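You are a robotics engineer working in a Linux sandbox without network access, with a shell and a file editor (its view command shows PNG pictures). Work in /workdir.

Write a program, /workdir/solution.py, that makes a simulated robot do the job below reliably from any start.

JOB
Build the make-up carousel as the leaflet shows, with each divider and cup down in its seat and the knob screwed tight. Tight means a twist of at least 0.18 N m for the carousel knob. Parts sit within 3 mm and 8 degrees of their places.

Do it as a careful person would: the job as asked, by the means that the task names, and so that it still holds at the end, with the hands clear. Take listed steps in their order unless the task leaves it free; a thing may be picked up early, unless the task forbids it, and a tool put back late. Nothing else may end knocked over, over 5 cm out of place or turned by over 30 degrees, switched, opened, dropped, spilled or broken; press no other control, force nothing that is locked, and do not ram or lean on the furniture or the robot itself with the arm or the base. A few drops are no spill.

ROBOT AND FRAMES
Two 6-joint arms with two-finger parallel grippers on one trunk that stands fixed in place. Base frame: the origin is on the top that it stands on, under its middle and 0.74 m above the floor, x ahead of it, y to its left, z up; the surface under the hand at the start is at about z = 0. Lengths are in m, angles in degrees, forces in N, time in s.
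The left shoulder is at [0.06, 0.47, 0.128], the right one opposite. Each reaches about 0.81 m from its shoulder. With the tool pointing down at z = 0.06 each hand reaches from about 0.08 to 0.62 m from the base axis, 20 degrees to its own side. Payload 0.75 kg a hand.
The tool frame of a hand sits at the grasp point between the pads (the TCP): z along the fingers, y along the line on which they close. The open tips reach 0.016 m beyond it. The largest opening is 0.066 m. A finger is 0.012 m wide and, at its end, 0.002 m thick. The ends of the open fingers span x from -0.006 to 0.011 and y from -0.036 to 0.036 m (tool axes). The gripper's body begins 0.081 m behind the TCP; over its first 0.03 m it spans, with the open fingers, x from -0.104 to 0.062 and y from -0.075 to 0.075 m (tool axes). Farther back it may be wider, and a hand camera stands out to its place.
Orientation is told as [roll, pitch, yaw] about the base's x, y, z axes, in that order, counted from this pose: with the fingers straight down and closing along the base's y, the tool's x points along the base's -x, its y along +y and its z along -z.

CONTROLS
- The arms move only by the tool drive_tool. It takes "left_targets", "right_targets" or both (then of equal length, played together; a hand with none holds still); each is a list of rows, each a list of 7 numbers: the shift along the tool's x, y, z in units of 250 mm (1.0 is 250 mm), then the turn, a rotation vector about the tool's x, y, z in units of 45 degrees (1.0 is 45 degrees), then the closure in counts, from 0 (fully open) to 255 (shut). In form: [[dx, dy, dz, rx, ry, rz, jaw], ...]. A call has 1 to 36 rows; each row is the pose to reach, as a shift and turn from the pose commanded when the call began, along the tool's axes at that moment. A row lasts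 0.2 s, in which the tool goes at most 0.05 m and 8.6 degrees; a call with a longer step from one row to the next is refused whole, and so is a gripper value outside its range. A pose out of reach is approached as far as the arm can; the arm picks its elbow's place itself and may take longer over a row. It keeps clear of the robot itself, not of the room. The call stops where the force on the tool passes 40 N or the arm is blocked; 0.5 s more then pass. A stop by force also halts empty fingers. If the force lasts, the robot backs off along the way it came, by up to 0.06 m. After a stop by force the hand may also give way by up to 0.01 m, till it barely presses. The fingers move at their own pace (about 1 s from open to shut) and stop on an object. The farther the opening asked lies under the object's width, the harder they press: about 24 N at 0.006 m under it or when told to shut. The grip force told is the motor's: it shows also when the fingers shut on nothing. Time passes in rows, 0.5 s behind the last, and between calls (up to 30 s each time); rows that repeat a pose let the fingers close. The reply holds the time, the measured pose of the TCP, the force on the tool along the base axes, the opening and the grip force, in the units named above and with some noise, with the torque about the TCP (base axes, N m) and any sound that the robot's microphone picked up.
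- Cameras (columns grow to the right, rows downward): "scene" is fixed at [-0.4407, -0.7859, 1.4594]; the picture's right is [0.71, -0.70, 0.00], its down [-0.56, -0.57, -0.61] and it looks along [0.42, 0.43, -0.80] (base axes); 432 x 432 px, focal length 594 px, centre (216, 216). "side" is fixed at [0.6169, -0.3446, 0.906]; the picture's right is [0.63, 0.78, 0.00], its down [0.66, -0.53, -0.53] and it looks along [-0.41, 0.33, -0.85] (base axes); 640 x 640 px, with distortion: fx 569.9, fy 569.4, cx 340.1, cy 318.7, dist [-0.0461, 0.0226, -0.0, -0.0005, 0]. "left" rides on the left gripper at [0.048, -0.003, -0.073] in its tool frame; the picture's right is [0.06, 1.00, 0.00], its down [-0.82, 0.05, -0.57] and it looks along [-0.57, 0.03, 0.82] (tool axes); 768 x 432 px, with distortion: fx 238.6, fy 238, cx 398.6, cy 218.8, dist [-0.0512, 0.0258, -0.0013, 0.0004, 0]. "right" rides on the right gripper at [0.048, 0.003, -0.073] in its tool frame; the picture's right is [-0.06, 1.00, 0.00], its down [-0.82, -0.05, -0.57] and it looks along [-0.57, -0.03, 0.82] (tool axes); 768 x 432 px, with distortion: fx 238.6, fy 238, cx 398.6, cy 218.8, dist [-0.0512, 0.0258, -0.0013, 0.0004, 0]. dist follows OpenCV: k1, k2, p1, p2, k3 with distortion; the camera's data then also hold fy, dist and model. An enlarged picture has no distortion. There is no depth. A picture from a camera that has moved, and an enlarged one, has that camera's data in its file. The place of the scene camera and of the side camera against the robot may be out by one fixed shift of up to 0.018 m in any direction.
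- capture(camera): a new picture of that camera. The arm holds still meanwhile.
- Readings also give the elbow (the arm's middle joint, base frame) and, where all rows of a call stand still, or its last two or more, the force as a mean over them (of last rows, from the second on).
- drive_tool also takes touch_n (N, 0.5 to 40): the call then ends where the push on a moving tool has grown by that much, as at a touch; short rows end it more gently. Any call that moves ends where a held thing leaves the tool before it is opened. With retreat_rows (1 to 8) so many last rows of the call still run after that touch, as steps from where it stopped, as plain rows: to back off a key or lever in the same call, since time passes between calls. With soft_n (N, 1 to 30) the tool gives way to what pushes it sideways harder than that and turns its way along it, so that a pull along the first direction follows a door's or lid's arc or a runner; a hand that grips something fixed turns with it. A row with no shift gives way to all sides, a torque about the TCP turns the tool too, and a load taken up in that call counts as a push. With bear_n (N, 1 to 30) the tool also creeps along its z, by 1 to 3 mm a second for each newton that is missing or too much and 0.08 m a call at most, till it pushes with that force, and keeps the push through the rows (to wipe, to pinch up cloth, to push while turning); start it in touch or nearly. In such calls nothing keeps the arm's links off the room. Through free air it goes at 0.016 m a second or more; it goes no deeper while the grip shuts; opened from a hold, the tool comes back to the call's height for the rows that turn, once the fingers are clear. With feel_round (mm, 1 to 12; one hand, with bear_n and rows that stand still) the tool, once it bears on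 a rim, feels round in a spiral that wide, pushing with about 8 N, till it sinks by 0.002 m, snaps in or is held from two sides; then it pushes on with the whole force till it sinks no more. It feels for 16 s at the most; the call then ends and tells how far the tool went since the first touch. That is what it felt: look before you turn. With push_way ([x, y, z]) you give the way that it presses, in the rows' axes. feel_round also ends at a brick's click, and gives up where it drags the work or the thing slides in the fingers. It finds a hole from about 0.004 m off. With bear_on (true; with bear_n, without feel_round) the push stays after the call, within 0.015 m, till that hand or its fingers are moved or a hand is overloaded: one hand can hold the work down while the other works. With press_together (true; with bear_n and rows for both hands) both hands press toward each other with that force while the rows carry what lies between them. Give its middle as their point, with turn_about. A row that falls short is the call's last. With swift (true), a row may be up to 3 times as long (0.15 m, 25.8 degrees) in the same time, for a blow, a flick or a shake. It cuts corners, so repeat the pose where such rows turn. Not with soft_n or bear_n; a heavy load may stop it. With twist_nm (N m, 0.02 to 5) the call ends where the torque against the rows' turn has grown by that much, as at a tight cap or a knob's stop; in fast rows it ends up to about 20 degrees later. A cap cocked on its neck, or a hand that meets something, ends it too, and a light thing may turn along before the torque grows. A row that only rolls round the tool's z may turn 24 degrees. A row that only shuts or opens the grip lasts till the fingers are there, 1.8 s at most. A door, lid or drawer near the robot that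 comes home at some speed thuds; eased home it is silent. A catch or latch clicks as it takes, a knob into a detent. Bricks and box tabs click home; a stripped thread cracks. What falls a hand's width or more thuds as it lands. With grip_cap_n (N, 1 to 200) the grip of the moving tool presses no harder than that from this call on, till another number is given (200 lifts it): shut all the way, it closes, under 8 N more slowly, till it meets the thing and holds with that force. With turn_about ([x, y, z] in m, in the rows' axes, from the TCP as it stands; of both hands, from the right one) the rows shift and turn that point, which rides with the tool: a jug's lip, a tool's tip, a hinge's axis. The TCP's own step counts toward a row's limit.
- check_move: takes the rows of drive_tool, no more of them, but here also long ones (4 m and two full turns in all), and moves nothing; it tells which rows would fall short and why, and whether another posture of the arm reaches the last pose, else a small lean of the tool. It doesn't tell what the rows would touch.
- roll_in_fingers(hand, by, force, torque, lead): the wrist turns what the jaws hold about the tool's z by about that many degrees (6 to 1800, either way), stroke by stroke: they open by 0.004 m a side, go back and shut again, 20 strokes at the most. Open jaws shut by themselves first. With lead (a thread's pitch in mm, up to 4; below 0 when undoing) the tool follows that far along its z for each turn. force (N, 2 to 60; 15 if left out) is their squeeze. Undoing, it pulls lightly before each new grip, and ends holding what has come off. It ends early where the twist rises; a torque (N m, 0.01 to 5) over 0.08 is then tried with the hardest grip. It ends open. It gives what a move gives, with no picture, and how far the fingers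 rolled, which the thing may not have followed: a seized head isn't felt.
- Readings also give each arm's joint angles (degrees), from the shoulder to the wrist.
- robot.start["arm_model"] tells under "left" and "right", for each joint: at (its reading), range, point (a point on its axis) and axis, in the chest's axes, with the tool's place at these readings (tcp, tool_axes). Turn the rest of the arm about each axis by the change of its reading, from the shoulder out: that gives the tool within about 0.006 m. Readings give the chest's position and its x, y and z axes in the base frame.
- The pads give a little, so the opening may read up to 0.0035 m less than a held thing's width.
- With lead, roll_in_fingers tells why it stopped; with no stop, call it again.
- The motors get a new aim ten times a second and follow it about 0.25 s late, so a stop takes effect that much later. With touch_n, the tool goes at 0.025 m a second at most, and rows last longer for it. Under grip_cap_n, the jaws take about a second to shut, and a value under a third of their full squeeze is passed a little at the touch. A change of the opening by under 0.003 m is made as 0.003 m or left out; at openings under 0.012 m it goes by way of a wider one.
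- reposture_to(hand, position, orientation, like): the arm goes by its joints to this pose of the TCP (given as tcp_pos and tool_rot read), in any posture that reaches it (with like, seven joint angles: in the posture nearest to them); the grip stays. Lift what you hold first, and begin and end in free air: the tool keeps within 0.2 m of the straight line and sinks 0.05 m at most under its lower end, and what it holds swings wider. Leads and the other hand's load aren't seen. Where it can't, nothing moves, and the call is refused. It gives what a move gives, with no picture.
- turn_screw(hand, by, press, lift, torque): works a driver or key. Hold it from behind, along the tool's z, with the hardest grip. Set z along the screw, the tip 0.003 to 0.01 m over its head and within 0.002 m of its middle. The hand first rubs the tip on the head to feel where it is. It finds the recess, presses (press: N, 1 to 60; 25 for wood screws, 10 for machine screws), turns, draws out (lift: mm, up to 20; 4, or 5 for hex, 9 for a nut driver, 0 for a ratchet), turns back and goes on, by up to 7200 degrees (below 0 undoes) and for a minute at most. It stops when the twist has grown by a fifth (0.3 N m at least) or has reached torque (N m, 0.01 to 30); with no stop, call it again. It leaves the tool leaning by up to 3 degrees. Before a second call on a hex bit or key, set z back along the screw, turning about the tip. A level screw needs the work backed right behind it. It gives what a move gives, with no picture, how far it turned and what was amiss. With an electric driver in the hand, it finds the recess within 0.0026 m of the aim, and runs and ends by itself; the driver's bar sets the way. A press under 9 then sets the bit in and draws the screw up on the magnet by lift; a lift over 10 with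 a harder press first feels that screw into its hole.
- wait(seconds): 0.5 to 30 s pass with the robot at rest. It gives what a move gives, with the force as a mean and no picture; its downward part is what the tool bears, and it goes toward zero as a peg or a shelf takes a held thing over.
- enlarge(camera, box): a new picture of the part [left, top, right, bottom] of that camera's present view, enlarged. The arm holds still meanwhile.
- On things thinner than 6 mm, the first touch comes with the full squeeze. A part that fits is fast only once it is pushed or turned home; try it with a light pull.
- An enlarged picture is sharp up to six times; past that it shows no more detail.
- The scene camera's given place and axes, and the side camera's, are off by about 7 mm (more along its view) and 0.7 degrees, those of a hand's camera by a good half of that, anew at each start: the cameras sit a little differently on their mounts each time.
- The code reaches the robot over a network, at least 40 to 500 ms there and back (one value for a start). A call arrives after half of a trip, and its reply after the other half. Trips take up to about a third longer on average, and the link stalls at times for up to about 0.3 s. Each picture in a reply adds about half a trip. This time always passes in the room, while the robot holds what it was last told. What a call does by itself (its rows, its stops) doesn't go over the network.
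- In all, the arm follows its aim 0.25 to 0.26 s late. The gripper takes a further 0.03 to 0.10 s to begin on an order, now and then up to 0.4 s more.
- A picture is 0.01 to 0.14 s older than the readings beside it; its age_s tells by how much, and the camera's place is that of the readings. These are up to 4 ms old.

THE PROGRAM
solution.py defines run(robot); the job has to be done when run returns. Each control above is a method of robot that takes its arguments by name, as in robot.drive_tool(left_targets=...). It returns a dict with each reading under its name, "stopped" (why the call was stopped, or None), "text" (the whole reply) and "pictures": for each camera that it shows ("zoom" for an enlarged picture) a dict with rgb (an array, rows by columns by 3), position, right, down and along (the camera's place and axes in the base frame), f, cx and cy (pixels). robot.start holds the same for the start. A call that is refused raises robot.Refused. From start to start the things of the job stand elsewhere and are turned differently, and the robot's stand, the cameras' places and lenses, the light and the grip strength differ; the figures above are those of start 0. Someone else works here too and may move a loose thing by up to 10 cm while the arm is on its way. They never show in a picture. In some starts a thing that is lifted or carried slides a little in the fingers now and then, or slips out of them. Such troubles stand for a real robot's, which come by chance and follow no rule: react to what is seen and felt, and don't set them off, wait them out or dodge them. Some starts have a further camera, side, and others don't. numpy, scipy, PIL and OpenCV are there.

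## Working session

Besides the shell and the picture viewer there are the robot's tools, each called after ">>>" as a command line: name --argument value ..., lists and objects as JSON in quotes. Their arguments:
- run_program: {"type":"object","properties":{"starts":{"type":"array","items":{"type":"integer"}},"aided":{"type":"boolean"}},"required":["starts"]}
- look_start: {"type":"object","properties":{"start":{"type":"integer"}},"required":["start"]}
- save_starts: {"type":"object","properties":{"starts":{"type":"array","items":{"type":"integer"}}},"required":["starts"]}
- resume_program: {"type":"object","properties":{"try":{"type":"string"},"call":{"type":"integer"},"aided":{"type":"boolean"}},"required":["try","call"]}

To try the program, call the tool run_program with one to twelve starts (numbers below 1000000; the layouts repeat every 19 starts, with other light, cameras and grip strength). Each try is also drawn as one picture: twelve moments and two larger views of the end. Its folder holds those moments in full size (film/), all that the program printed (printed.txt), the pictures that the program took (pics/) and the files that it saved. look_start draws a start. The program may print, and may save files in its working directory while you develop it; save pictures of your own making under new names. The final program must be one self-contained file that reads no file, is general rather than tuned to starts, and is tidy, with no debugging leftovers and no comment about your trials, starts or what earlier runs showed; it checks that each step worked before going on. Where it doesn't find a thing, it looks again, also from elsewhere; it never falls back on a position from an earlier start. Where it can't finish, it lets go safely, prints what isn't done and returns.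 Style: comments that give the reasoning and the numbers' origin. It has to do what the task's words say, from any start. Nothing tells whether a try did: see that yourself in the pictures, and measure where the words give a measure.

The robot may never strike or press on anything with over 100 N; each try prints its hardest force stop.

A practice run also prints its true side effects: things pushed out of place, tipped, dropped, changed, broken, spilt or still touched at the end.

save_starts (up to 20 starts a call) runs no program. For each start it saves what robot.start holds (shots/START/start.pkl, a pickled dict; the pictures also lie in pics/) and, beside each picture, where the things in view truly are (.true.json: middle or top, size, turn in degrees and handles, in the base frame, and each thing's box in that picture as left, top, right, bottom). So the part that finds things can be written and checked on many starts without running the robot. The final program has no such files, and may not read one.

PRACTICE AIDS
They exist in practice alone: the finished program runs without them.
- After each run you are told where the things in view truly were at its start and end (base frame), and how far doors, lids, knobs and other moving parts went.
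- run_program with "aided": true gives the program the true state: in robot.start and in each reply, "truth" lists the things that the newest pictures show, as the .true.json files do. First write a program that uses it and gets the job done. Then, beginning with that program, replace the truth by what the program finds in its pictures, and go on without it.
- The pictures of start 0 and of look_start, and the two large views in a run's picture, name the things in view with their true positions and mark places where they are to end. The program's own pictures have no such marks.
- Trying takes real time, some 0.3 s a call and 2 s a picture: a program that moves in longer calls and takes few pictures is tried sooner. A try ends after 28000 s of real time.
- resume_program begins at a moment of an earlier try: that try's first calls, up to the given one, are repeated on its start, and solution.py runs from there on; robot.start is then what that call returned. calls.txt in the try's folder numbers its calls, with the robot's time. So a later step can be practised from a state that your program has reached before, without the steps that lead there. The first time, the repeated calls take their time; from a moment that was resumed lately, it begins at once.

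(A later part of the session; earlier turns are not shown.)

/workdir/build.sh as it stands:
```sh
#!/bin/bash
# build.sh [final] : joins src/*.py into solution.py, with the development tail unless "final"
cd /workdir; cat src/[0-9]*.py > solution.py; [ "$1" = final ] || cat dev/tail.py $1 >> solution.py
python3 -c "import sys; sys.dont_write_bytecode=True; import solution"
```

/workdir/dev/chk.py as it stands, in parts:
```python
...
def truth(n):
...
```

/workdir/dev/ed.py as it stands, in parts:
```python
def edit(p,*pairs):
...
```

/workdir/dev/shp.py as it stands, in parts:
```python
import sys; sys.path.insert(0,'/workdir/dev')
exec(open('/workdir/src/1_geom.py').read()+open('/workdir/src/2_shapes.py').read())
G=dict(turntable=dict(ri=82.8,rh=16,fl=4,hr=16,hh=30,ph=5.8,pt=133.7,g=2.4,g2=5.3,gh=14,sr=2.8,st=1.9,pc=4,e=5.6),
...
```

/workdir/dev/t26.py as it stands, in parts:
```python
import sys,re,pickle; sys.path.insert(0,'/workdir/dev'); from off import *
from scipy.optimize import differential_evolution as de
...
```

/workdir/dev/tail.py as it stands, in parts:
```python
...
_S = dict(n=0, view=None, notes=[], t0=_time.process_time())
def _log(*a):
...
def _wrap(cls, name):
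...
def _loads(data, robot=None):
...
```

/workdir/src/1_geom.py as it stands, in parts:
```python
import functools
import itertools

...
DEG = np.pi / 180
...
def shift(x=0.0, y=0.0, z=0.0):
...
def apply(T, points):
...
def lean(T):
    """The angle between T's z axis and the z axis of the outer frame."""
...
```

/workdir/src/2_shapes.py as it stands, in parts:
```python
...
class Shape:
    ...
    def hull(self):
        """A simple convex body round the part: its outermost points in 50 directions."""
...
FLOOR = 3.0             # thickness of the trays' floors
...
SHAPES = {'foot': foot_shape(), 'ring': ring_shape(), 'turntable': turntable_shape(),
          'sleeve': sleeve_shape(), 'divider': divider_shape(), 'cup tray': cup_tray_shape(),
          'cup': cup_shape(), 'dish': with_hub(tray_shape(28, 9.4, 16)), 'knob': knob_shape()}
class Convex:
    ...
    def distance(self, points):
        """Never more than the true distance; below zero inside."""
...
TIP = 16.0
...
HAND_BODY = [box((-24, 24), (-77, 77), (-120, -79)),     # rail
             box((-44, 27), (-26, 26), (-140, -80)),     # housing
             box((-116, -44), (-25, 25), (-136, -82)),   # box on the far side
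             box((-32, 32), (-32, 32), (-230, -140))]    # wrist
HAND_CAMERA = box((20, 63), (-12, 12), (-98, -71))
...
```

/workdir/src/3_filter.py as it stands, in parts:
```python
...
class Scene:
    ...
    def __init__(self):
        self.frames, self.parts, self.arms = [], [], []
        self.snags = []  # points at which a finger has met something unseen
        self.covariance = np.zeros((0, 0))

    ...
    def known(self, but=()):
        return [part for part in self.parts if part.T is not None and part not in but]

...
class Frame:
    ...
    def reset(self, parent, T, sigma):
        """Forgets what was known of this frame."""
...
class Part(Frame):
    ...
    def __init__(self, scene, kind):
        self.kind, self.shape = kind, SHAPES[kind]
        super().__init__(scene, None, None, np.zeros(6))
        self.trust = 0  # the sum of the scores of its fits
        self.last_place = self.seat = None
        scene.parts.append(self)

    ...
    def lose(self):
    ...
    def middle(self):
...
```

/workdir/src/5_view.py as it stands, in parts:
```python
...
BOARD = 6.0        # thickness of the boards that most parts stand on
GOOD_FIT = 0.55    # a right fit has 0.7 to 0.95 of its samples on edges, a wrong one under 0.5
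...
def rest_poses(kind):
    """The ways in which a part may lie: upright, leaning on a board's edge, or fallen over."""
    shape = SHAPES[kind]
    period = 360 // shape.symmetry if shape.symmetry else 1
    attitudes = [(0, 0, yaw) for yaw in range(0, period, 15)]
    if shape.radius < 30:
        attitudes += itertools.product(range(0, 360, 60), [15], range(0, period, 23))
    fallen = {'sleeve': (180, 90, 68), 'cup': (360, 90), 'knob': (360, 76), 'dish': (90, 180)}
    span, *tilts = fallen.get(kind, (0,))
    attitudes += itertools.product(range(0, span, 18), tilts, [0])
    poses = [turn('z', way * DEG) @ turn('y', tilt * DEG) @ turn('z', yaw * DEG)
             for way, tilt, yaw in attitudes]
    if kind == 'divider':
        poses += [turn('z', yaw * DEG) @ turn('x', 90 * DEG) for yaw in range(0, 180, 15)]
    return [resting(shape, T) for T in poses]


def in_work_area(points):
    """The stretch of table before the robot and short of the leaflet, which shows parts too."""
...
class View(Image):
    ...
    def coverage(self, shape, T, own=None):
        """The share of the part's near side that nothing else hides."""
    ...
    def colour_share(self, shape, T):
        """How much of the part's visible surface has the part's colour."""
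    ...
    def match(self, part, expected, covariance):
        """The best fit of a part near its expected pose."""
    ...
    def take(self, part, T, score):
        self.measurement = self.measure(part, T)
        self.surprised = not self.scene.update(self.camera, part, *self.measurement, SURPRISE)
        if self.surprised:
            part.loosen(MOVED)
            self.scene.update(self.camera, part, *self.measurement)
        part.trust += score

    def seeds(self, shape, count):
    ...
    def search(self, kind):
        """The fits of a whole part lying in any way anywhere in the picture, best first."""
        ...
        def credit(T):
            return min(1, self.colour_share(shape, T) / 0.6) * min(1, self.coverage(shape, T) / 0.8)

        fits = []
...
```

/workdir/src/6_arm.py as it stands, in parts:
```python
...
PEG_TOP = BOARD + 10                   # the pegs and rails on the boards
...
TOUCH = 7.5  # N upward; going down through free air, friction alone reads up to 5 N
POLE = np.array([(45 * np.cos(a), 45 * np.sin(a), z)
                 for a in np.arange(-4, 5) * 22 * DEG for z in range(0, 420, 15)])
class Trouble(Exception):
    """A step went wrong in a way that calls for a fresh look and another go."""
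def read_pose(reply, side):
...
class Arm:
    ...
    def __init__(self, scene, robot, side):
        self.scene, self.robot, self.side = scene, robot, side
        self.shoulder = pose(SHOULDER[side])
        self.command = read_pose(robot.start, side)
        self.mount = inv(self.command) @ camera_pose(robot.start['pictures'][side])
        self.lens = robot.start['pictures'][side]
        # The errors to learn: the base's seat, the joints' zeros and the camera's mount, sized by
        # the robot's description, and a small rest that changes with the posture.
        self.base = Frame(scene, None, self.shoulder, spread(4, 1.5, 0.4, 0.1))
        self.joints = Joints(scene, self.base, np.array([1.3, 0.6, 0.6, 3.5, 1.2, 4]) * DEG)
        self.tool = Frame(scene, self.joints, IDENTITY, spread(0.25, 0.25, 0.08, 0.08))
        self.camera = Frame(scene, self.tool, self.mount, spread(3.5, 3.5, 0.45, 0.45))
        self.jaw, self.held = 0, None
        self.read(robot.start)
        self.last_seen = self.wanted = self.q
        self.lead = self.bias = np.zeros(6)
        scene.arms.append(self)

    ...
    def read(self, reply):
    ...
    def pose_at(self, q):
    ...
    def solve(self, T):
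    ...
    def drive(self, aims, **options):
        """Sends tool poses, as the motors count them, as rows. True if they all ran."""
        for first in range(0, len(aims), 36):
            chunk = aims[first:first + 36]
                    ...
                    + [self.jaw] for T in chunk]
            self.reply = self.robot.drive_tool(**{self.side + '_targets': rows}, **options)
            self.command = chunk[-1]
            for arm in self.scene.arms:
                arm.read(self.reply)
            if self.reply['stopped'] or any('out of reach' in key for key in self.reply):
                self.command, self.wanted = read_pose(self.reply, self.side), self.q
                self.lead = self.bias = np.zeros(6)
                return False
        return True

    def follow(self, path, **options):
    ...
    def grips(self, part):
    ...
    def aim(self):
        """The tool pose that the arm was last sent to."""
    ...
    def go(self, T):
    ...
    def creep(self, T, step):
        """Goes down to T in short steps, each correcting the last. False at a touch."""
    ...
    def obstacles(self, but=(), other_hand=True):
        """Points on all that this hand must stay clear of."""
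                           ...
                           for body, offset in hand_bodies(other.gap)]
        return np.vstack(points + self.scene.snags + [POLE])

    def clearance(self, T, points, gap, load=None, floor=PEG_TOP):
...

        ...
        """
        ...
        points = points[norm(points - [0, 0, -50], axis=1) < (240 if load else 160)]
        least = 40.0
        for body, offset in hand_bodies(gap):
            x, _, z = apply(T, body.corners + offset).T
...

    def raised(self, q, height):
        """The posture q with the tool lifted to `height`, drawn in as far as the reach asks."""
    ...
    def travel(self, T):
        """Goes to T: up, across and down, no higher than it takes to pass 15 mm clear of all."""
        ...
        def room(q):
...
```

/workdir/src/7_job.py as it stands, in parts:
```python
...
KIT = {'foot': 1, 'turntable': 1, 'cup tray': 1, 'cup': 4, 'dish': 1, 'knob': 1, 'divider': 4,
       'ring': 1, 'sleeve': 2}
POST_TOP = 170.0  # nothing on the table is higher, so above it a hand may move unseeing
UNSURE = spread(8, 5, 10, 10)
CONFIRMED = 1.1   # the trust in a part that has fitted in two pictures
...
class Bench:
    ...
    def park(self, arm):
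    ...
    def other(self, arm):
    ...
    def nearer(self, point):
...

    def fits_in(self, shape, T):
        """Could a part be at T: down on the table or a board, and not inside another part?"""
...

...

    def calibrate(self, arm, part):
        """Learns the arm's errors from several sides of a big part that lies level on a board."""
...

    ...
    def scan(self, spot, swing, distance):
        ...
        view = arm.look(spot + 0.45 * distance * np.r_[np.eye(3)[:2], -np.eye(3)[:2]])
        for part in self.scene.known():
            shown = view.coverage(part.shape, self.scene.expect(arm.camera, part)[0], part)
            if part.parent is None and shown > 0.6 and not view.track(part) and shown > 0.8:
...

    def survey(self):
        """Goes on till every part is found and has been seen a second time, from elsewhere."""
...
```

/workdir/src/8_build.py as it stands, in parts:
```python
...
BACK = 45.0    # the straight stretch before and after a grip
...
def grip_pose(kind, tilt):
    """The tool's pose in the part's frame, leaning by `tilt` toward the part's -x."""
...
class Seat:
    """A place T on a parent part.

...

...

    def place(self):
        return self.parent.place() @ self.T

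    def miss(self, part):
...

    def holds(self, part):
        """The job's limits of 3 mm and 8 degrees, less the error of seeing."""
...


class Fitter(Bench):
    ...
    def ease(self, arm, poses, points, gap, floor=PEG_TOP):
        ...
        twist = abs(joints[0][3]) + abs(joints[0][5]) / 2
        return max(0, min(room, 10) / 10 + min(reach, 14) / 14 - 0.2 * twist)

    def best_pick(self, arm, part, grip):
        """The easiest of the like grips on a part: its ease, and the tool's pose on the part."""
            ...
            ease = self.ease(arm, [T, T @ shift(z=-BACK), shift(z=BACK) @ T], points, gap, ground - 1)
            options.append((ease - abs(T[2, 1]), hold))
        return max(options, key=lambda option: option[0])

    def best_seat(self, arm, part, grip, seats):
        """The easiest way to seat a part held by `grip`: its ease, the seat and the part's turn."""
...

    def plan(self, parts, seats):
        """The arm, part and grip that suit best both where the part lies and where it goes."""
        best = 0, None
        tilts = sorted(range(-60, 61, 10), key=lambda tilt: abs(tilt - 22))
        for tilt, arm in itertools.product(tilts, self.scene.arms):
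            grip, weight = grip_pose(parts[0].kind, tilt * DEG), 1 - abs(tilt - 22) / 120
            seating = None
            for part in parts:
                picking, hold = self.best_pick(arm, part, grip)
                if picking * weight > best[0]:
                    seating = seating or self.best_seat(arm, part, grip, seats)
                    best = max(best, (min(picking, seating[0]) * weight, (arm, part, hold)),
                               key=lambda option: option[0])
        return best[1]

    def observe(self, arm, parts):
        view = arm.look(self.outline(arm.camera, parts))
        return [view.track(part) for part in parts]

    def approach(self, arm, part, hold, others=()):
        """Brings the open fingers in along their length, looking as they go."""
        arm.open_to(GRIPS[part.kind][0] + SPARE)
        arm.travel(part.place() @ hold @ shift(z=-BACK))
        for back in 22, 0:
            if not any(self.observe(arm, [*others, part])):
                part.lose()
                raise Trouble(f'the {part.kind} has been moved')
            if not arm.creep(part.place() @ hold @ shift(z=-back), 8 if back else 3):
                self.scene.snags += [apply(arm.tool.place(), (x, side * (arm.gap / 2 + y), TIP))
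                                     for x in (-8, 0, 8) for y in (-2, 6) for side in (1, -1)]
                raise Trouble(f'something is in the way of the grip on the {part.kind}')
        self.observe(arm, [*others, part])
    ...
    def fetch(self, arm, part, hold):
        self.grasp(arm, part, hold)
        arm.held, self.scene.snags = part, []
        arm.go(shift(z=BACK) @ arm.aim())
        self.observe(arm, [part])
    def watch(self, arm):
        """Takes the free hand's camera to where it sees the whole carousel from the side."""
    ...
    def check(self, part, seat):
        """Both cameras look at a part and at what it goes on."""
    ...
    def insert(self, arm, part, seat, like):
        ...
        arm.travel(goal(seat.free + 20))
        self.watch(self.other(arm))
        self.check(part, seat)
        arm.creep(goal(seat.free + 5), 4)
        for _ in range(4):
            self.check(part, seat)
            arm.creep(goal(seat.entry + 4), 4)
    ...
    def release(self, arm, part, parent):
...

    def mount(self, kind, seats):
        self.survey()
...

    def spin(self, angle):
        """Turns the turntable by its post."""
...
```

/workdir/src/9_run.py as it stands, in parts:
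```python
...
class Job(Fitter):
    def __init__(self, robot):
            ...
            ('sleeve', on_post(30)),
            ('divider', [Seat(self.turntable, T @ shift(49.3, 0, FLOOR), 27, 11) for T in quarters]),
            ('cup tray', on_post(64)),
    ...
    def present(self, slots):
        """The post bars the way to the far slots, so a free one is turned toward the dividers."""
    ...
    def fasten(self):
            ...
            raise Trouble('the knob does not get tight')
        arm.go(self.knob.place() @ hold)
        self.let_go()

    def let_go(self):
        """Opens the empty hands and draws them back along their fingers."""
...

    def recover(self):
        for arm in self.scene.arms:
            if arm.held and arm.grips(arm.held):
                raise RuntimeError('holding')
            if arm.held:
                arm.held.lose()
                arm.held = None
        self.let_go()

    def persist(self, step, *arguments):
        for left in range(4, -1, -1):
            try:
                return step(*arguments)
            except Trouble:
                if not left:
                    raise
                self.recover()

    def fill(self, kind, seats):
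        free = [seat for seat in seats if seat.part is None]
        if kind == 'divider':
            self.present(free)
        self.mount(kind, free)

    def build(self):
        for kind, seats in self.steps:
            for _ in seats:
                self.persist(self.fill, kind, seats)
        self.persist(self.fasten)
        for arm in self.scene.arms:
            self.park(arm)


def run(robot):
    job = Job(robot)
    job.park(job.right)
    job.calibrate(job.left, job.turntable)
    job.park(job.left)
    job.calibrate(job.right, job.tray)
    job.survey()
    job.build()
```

```bash
cd /workdir; cat > /tmp/e.py <<'E'
import sys; sys.path.insert(0,'/workdir/dev'); from ed import edit
edit('src/3_filter.py',
("        self.snags = []  # points at which a finger has met something unseen\n",""),
("return [part for part in self.parts if part.T is not None and part not in but]",
 "return [part for part in self.parts if part.is_known() and part not in but]"),
("""    def place(self):
        \"\"\"The pose in the room.\"\"\"
""","""    def is_known(self):
        return self.T is not None and (self.parent is None or self.parent.is_known())

    def place(self):
        \"\"\"The pose in the room.\"\"\"
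"""),
("        self.trust = 0  # the sum of the scores of its fits\n","        self.trust = self.score = 0  # the sum of the scores of its fits, and the last of them\n"),
)
edit('src/5_view.py',
(", 'knob': (360, 76), 'dish': (90, 180)}",", 'knob': (360, 76)}"),
("        part.trust += score\n","        part.trust, part.score = part.trust + score, score\n"),
("""            return min(1, self.colour_share(shape, T) / 0.6) * min(1, self.coverage(shape, T) / 0.8)
""","""            # A fallen part has more ways to match by chance than a standing one.
            standing = abs((self.camera.place() @ T)[2, 2]) > 0.85
            return (min(1, self.colour_share(shape, T) / 0.6)
                    * min(1, self.coverage(shape, T) / 0.8) * (1 if standing else 0.9))
"""))
edit('src/6_arm.py',
("""POLE = np.array(""","""# The robot keeps the hand's rail and camera about so far from the axis of the arm's own base.
RAIL_BERTH, CAMERA_BERTH = 98.0, 82.0
POLE = np.array("""),
("        self.jaw, self.held = 0, None\n","        self.jaw, self.held = 0, None\n        self.failures = []  # tool poses at which something went wrong\n"),
("""            self.reply = self.robot.drive_tool(**{self.side + '_targets': rows}, **options)
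""","""            try:
                self.reply = self.robot.drive_tool(**{self.side + '_targets': rows}, **options)
            except self.robot.Refused as refusal:
                self.forget_aim()
                raise Trouble(f'a move was refused: {refusal}')
"""),
("""                self.command, self.wanted = read_pose(self.reply, self.side), self.q
                self.lead = self.bias = np.zeros(6)
                return False
        return True
""","""                self.command = read_pose(self.reply, self.side)
                self.forget_aim()
                return False
        return True

    def forget_aim(self):
        self.wanted, self.lead, self.bias = self.q, np.zeros(6), np.zeros(6)
"""),
("""        self.last_seen = self.wanted = self.q
        self.lead = self.bias = np.zeros(6)
""","""        self.last_seen = self.q
        self.forget_aim()
"""),
("points + self.scene.snags + [POLE]","points + [POLE]"),
("""        least = 40.0
""","""        base = apply(inv(T) @ self.shoulder, np.linspace((0, 0, 0), (0, 0, -128), 9))
        least = min(40, HAND_BODY[0].distance(base).min() - RAIL_BERTH,
                    HAND_CAMERA.distance(base).min() - CAMERA_BERTH)
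"""))
edit('src/7_job.py',
(("    def fits_in(self","    def calibrate"),'''    def clashes(self, shape, T):
        """The parts that one more at T would lie in."""
        return [part for part in self.scene.known()
                if part.shape.hull.distance(apply(inv(part.place()) @ T, [shape.middle]))[0] < 7
                or shape.hull.distance(apply(inv(T), [part.middle()]))[0] < 7]

    def discover(self, view, kind):
        """Seeks parts of a kind all over the picture. Better fits oust poorer ones."""
        shape = SHAPES[kind]
        for score, T in view.search(kind):
            place = view.camera.place() @ T
            clashing = self.clashes(shape, place)
            part = min(self.kit[kind], key=lambda part: (part not in clashing, part.trust))
            if clashing:  # it may be the same part, lying otherwise than was thought
                better = (clashing == [part] and part.parent is None and score > part.score
                          and abs(place[:3, 2] @ part.T[:3, 2]) < 0.9)
            else:
                better = score > part.trust
            if (better and score > GOOD_FIT + 0.05 and in_work_area(apply(place, shape.middle))
                    and abs(apply(place, shape.cloud)[:, 2].min() - 3) < 25):
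                part.reset(None, place, UNSURE)
                part.trust = 0
                view.take(part, T, score)

'''),
("""        for part in self.scene.known():
            shown""","""        sought = [kind for kind in KIT if min(part.trust for part in self.kit[kind]) < CONFIRMED]
        for part in self.scene.known():
            shown"""),
("""                part.lose()
        for kind in KIT:
""","""                part.lose()
                sought += [part.kind] * (part.kind not in sought)
        for kind in sought:
"""))
edit('src/8_build.py',
("        return self.parent.place() @ self.T\n","        return self.parent.place() @ self.T if self.parent else self.T\n"),
('"""A place T on a parent part.','"""A place T on a parent part, or on the table.'),
("""        return max(0, min(room, 10) / 10 + min(reach, 14) / 14 - 0.2 * twist)
""","""        ease = max(0.05, min(room, 10) / 10 + min(reach, 14) / 14 - 0.2 * twist)
        for failure in arm.failures:  # rather close the fingers another way, or lean otherwise
            T = inv(failure) @ poses[0]
            if norm(T[:3, 3]) < BACK + 15:
                ease *= 1 - T[1, 1]**8 * (0.7 if T[0, 0] > 0.95 else 0.4)
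        return ease
"""),
("options.append((ease - abs(T[2, 1]), hold))","options.append((ease * (1 - abs(T[2, 1])), hold))"),
(("    def plan(self","    def observe"),'''    def plan(self, parts, seats):
        """The arm, part and grip that suit best both where the part lies and where it goes.

        If no grip suits both, it is the best one for picking up, and has to be changed on the way.
        """
        best = 0, None
        tilts = sorted(range(-70, 71, 10), key=lambda tilt: abs(tilt - 22))
        for tilt, arm in itertools.product(tilts, self.scene.arms):
            grip, weight = grip_pose(parts[0].kind, tilt * DEG), 1 - abs(tilt - 22) / 120
            seating = None
            for part in parts:
                picking, hold = self.best_pick(arm, part, grip)
                if picking * weight > best[0]:
                    seating = seating or self.best_seat(arm, part, grip, seats)
                    merit = max(min(picking, seating[0]), 0.01 * picking) * weight
                    best = max(best, (merit, (arm, part, hold)), key=lambda option: option[0])
        if best[1] is None:
            for part in parts:
                part.lose()
            raise Trouble(f'no way to grip a {parts[0].kind}')
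        return best[1]

'''),
("""                self.scene.snags += [apply(arm.tool.place(), (x, side * (arm.gap / 2 + y), TIP))
                                     for x in (-8, 0, 8) for y in (-2, 6) for side in (1, -1)]
""",""),
("        arm.held, self.scene.snags = part, []\n","        arm.held = part\n"),
("""        self.watch(self.other(arm))
        self.check(part, seat)
""","""        self.watch(self.other(arm))
        if not any(seen[0] for seen in self.check(part, seat)) and seat.parent is self.foot:
            self.foot.lose()
            raise Trouble('the foot has been moved')
"""),
(("    def mount(self","    def spin"),'''    def set_down(self, arm):
        """Stands the held part on a free spot, handy for the arm that is nearer to the carousel."""
        part, points = arm.held, arm.obstacles(other_hand=False)[:, :2]
        shoulder = self.nearer(self.foot.middle()).shoulder[:2, 3]

        def merit(spot):
            free = norm(points - spot, axis=1).min() - part.shape.radius
            return min(free, 70) - 0.15 * abs(norm(shoulder - spot) - 380)

        spots = sorted(itertools.product(range(130, 440, 30), range(-360, 361, 30)), key=merit)
        self.park(self.other(arm))
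        for spot in spots[:-100:-1]:
            ease, seat, like = self.best_seat(arm, part, inv(part.T),
                                              [Seat(None, shift(*spot), PEG_TOP, 0)])
            if ease > 0.5:
                goal = seat.place() @ like @ inv(part.T)
                arm.travel(shift(z=PEG_TOP + 12) @ goal)
                if arm.creep(shift(z=BOARD + 3) @ goal, 2):  # else it has come down on a peg
                    arm.creep(shift(z=-4) @ goal, 1.5)
                    self.release(arm, part, None)
                    self.observe(arm, [part])
                    return
                arm.go(shift(z=PEG_TOP + 12) @ goal)
        raise Trouble(f'no place to put the {part.kind} down')

    def mount(self, kind, seats):
        """Takes one more part of a kind to one of these seats, or at least a step nearer to it."""
        self.survey()
        if not any(arm.held for arm in self.scene.arms):
            loose = [part for part in self.kit[kind] if part.seat is None]
            self.fetch(*self.plan([part for part in loose if part.parent] or loose, seats))
        arm = self.left if self.left.held else self.right
        part = arm.held
        ease, seat, like = self.best_seat(arm, part, inv(part.T), seats)
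        if ease < 0:
            self.set_down(arm)
            return
        self.insert(arm, part, seat, like)
        self.release(arm, part, seat.parent)
        self.check(part, seat)
        if not seat.holds(part):
            raise Trouble(f'the {part.kind} is not down in its seat')
        seat.part, part.seat = part, seat

'''))
edit('src/9_run.py',("shift(49.3, 0, FLOOR)","shift(47.8, 0, FLOOR)"),
(("    def recover(self",None),'''    def recover(self):
        """Gets both hands clear after trouble, and notes where it arose."""
        for arm in self.scene.arms:
            arm.failures.append(arm.aim())
            if arm.held and not arm.grips(arm.held):
                arm.held.lose()
                arm.held = None
            if arm.held:
                rise = POST_TOP + 15 - arm.held.place()[2, 3]
                arm.go(arm.pose_at(arm.raised(arm.wanted, arm.aim()[2, 3] + rise)))
        self.let_go()

    def persist(self, step, *arguments):
        """Tries a step till it returns True."""
        trouble = None
        for _ in range(7):
            try:
                if trouble:
                    self.recover()
                trouble = None
                if step(*arguments):
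                    self.left.failures, self.right.failures = [], []
                    return
            except Trouble as error:
                trouble = error
        raise trouble or Trouble('no grip will do')

    def fill(self, kind, seats):
        free = [seat for seat in seats if seat.part is None]
        if kind == 'divider' and not (self.left.held or self.right.held):
            self.survey()
            self.present(free)
        self.mount(kind, free)
        return any(seat.part for seat in free)

    def build(self):
        for kind, seats in self.steps:
            for _ in seats:
                self.persist(self.fill, kind, seats)
        self.persist(self.fasten)
        for arm in self.scene.arms:
            self.park(arm)


def run(robot):
    job = Job(robot)
    job.park(job.right)
    job.calibrate(job.left, job.turntable)
    job.park(job.left)
    job.calibrate(job.right, job.tray)
    job.survey()
    job.build()
'''),
("""        arm.go(self.knob.place() @ hold)
        self.let_go()
""","""        arm.go(self.knob.place() @ hold)
        self.let_go()
        return True
"""))
E
python3 /tmp/e.py; cat >> dev/tail.py <<'E'
@_wrap(Fitter, 'set_down')
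def _(o, self, arm):
    _S['ins'] = None; _log('== set down call', _S['calls']); return o(self, arm)
E
./build.sh; cat > dev/t27.py <<'E'
import sys,time,glob; sys.path.insert(0,'/workdir/dev'); from off import *
for run,kind in ('028_start32','cup'),('028_start33','cup'),('028_start35','cup'),('028_start34','dish'):
    f=max(glob.glob(f'/workdir/runs/{run}/s/m*.pkl'),key=lambda f:int(f.split('/m')[-1][:-4]))
    calls,job=S._loads(open(f,'rb').read())
    for a in job.scene.arms: a.failures=[]
    seats=[s for k,ss in job.steps if k==kind for s in ss if s.part is None]
    t=time.time(); arm,part,hold=job.plan([p for p in job.kit[kind] if p.seat is None],seats)
    T=part.place()@hold
    print(run,arm.side,part.middle().round(),'tilt',round(180-lean(hold)/DEG),(arm.solve(T)/DEG).round(),job.best_pick(arm,part,hold)[0],job.best_seat(arm,part,hold,seats)[0],time.time()-t, job.foot.middle())
E
python3 dev/t27.py
```

```text
028_start32 right [  62. -312.   22.] tilt 10 [ 92.  -7. 136.   1.  62.  -4.] 1.5726621787780761 1.7452796750094712 0.7824068069458008 [387.2  -34.21  24.79]
028_start33 right [ 137. -343.   22.] tilt 10 [ 59.  -9. 138.  -2.  58.  -3.] 1.5704519584103835 1.8207795750189428 0.916985273361206 [300.35 -28.28  24.69]
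028_start35 right [ 179. -369.   26.] tilt 20 [  45.  -14.  141.   -5.   57. -143.] 1.216825782994886 1.8277186363043538 0.5615668296813965 [291.35 -10.64  25.22]
028_start34 right [445. -19.  13.] tilt 20 [ 46.  52.  57.  11.  53. -32.] 1.0985669953720922 -1 0.3305678367614746 [316.14  68.58  24.55]
```

```bash
cd /workdir; for s in 36 37 39; do echo start $s; python3 - <<E
import re,numpy as np
last={}
for l in open('runs/028_start$s/truth.txt'):
    m=re.match(r'(\d+) (.*) (\[.*\]) tilt (\S+) yaw (\S+)',l); last[m[2]]=(int(m[1]),np.array(eval(m[3])),m[4],m[5])
c=[v[1] for k,v in last.items() if 'turntable' in k][0]
print('; '.join(f'{k} r={np.hypot(*(v[1]-c)[:2]):.1f} z={v[1][2]} t={v[2]} y={v[3]}' for k,v in last.items() if np.hypot(*(v[1]-c)[:2])<70))
E
done; grep -m1 TRUTH runs/028_start36/dev.log; grep -E "divider" runs/028_start36/truth.txt | awk '$NF!="" {print}' | tail -12
```

```text
start 36
carousel foot r=2.2 z=26 t=0 y=-92.0; glide ring r=1.0 z=21 t=0 y=-128.0; turntable tray r=0.0 z=98 t=0 y=-179.0; carousel divider r=48.2 z=57 t=6 y=92.0; carousel sleeve r=0.0 z=126 t=0 y=-1.0; cup tray r=0.0 z=99 t=0 y=-2.0; brush cup r=49.5 z=115 t=0 y=-106.0; ring dish r=0.0 z=151 t=0 y=91.0; carousel knob r=0.0 z=174 t=0 y=82.0
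start 37
carousel foot r=1.0 z=26 t=0 y=-90.0; glide ring r=1.4 z=21 t=0 y=155.0; turntable tray r=0.0 z=98 t=0 y=84.0; carousel divider r=48.3 z=57 t=0 y=84.0; carousel sleeve r=0.0 z=126 t=0 y=173.0; cup tray r=0.0 z=99 t=0 y=-6.0; brush cup r=49.0 z=115 t=0 y=-130.0; ring dish r=0.0 z=151 t=0 y=173.0; carousel knob r=0.0 z=174 t=0 y=-46.0
start 39
carousel foot r=0.0 z=26 t=0 y=-95.0; glide ring r=1.0 z=21 t=0 y=153.0; turntable tray r=0.0 z=98 t=0 y=-81.0; carousel divider r=48.1 z=57 t=6 y=-81.0; carousel sleeve r=0.0 z=126 t=0 y=-81.0; cup tray r=0.0 z=99 t=0 y=9.0; brush cup r=49.4 z=115 t=0 y=-80.0; ring dish r=0.0 z=151 t=0 y=98.0; carousel knob r=0.0 z=174 t=0 y=-104.0
TRUTH [{'name': 'carousel foot', 'centre': [0.277, 0.035, 0.026], 'size': [0.136, 0.136, 0.051], 'yaw': -92.0, 'tilt': 0, 'foot_top_z': [0.0, 0.051]}, {'name': 'glide ring', 'centre': [0.226, 0.186, 0.011], 'size': [0.042, 0.042, 0.009], 'yaw': -95.0, 'tilt': 0, 'foot_top_z': [0.006, 0.015]}, {'name': 'tu
1211 carousel divider [280, -12, 57] tilt 5 yaw 92.0
1219 carousel divider [272, 83, 57] tilt 7 yaw -88.0
1219 carousel divider [229, 36, 56] tilt 6 yaw 2.0
1236 carousel divider [272, 82, 57] tilt 6 yaw -88.0
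1240 carousel divider [281, -12, 57] tilt 5 yaw 93.0
1243 carousel divider [272, 83, 57] tilt 6 yaw -87.0
1243 carousel divider [324, 40, 57] tilt 6 yaw -177.0
1243 carousel divider [229, 36, 57] tilt 6 yaw 3.0
1244 carousel divider [274, 83, 57] tilt 6 yaw -89.0
1244 carousel divider [281, -12, 57] tilt 6 yaw 91.0
1245 carousel divider [273, 83, 57] tilt 6 yaw -89.0
1249 carousel divider [281, -12, 57] tilt 6 yaw 92.0
```

```bash
cd /workdir; for s in 36 37 39; do echo start $s; grep -E "^== (mount|fasten|spin|built)" runs/028_start$s/dev.log | awk '{printf "%s:%s ", ($2=="mount"?$3:$2), $NF}'; echo; python3 - <<E
import re,numpy as np
last={}; c=None; o=[]
for l in open('runs/028_start$s/truth.txt'):
    m=re.match(r'(\d+) (.*) (\[.*\]) tilt (\S+) yaw (\S+)',l); p=np.array(eval(m[3]))
    if 'turntable' in m[2]: c=p; y=float(m[5])
    if 'divider' in m[2] and c is not None and c[2]>90 and np.hypot(*(p-c)[:2])<55 and p[2]<59:
        k=round((np.degrees(np.arctan2(*(p-c)[1::-1]))-y)/90)%4; t=int(m[4])
        if abs(last.get(k,-9)-t)>2: o.append(f'{m[1]}:s{k}={t}'); last[k]=t
print(' '.join(o))
E
done
```

```text
start 36
ring:74 turntable:131 sleeve:191 divider:259 spin:323 divider:347 spin:424 divider:448 spin:508 divider:532 cup:590 sleeve:656 sleeve:662 cup:730 cup:783 cup:843 cup:896 dish:998 knob:1056 fasten:1111 built:1253 
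314:s0=0 414:s1=1 499:s2=0 583:s3=1 942:s3=4 944:s0=9 948:s3=0 948:s2=6 948:s0=6 948:s1=6 952:s3=3 967:s3=6 967:s0=9 971:s3=1 974:s3=4 975:s0=6 1200:s3=7
start 37
ring:74 ring:91 turntable:144 sleeve:205 divider:273 spin:331 divider:356 spin:415 divider:441 spin:504 divider:528 cup:589 sleeve:657 cup:721 cup:773 cup:835 cup:895 dish:955 knob:1011 fasten:1064 built:1216 
321:s1=1 405:s2=0 496:s3=0 580:s0=0 949:s0=3 952:s2=3 1008:s1=4 1088:s1=0 1110:s2=0 1113:s0=7
start 39
ring:71 turntable:130 sleeve:188 divider:252 spin:311 divider:335 spin:398 divider:427 spin:491 divider:515 cup:583 sleeve:648 cup:714 cup:779 cup:859 cup:911 dish:970 knob:1043 fasten:1113 built:1259 
301:s3=0 390:s0=0 482:s1=0 575:s2=1 908:s2=5
```

```bash
cd /workdir; python3 - <<'E'
import re,numpy as np,glob,collections
D=collections.defaultdict(list)
for f in glob.glob('runs/02[2-9]_*/truth.txt'):
    rows=collections.defaultdict(list)
    for l in open(f):
        m=re.match(r'(\d+) (.*) (\[.*\]) tilt (\S+) yaw (\S+)',l)
        if m: rows[int(m[1])].append((m[2],np.array(eval(m[3])),m[4],m[5]))
    c=None
    for n in sorted(rows):
        for k,p,t,y in rows[n]:
            if 'turntable' in k: c,yaw,tt=p,float(y),int(t)
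        for k,p,t,y in rows[n]:
            if 'divider' in k and c is not None and c[2]>90 and tt==0 and np.hypot(*(p-c)[:2])<55 and p[2]<59:
                a=np.arctan2(*(p-c)[1::-1])-np.radians(yaw); a=(a+np.pi/4)%(np.pi/2)-np.pi/4; r=np.hypot(*(p-c)[:2])
                D[int(t)].append((abs(r*np.sin(a)),r*np.cos(a),p[2]))
for t in sorted(D): print(t,len(D[t]),np.mean(D[t],0).round(2),np.std(D[t],0).round(2))
E
```

```text
0 438 [ 0.48 47.84 57.06] [0.37 0.8  0.23]
1 71 [ 0.61 48.18 57.24] [0.45 1.09 0.46]
2 4 [ 1.04 47.24 57.  ] [0.3 0.6 0. ]
3 2 [ 1.59 47.69 57.  ] [0.05 0.54 0.  ]
4 6 [ 1.57 47.45 57.  ] [0.39 0.57 0.  ]
5 13 [ 2.26 47.85 57.  ] [0.49 0.7  0.  ]
6 78 [ 2.57 47.7  57.08] [0.51 0.8  0.27]
7 8 [ 2.32 47.53 57.  ] [0.65 0.92 0.  ]
```

```bash
cd /workdir; cat > /tmp/e.py <<'E'
import sys; sys.path.insert(0,'/workdir/dev'); from ed import edit
edit('src/1_geom.py',("import functools\n","import contextlib\nimport functools\n"))
edit('src/9_run.py',
(("    def build(self",None),'''    def learn(self, arm, part):
        self.park(self.other(arm))
        self.calibrate(arm, part)
        return True

    def build(self):
        self.persist(self.learn, self.left, self.turntable)
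        self.persist(self.learn, self.right, self.tray)
        for kind, seats in self.steps:
            for _ in seats:
                self.persist(self.fill, kind, seats)
        self.persist(self.fasten)

    def withdraw(self):
        """Puts down what is still held, and takes both hands away from the work."""
        for arm in self.scene.arms:
            with contextlib.suppress(Trouble):
                if arm.held:
                    self.set_down(arm)
                self.park(arm)


def run(robot):
    job = Job(robot)
    try:
        job.build()
    except Trouble as trouble:
        with contextlib.suppress(Trouble):
            job.recover()
        missing = [kind for kind, seats in job.steps for seat in seats if seat.part is None]
        print(f'Stopped because {trouble}. Not in place: {", ".join(missing) or "nothing"}. '
              'The knob is not tight.')
    job.withdraw()
'''))
E
python3 /tmp/e.py; ./build.sh
```

```text
(no output)
```

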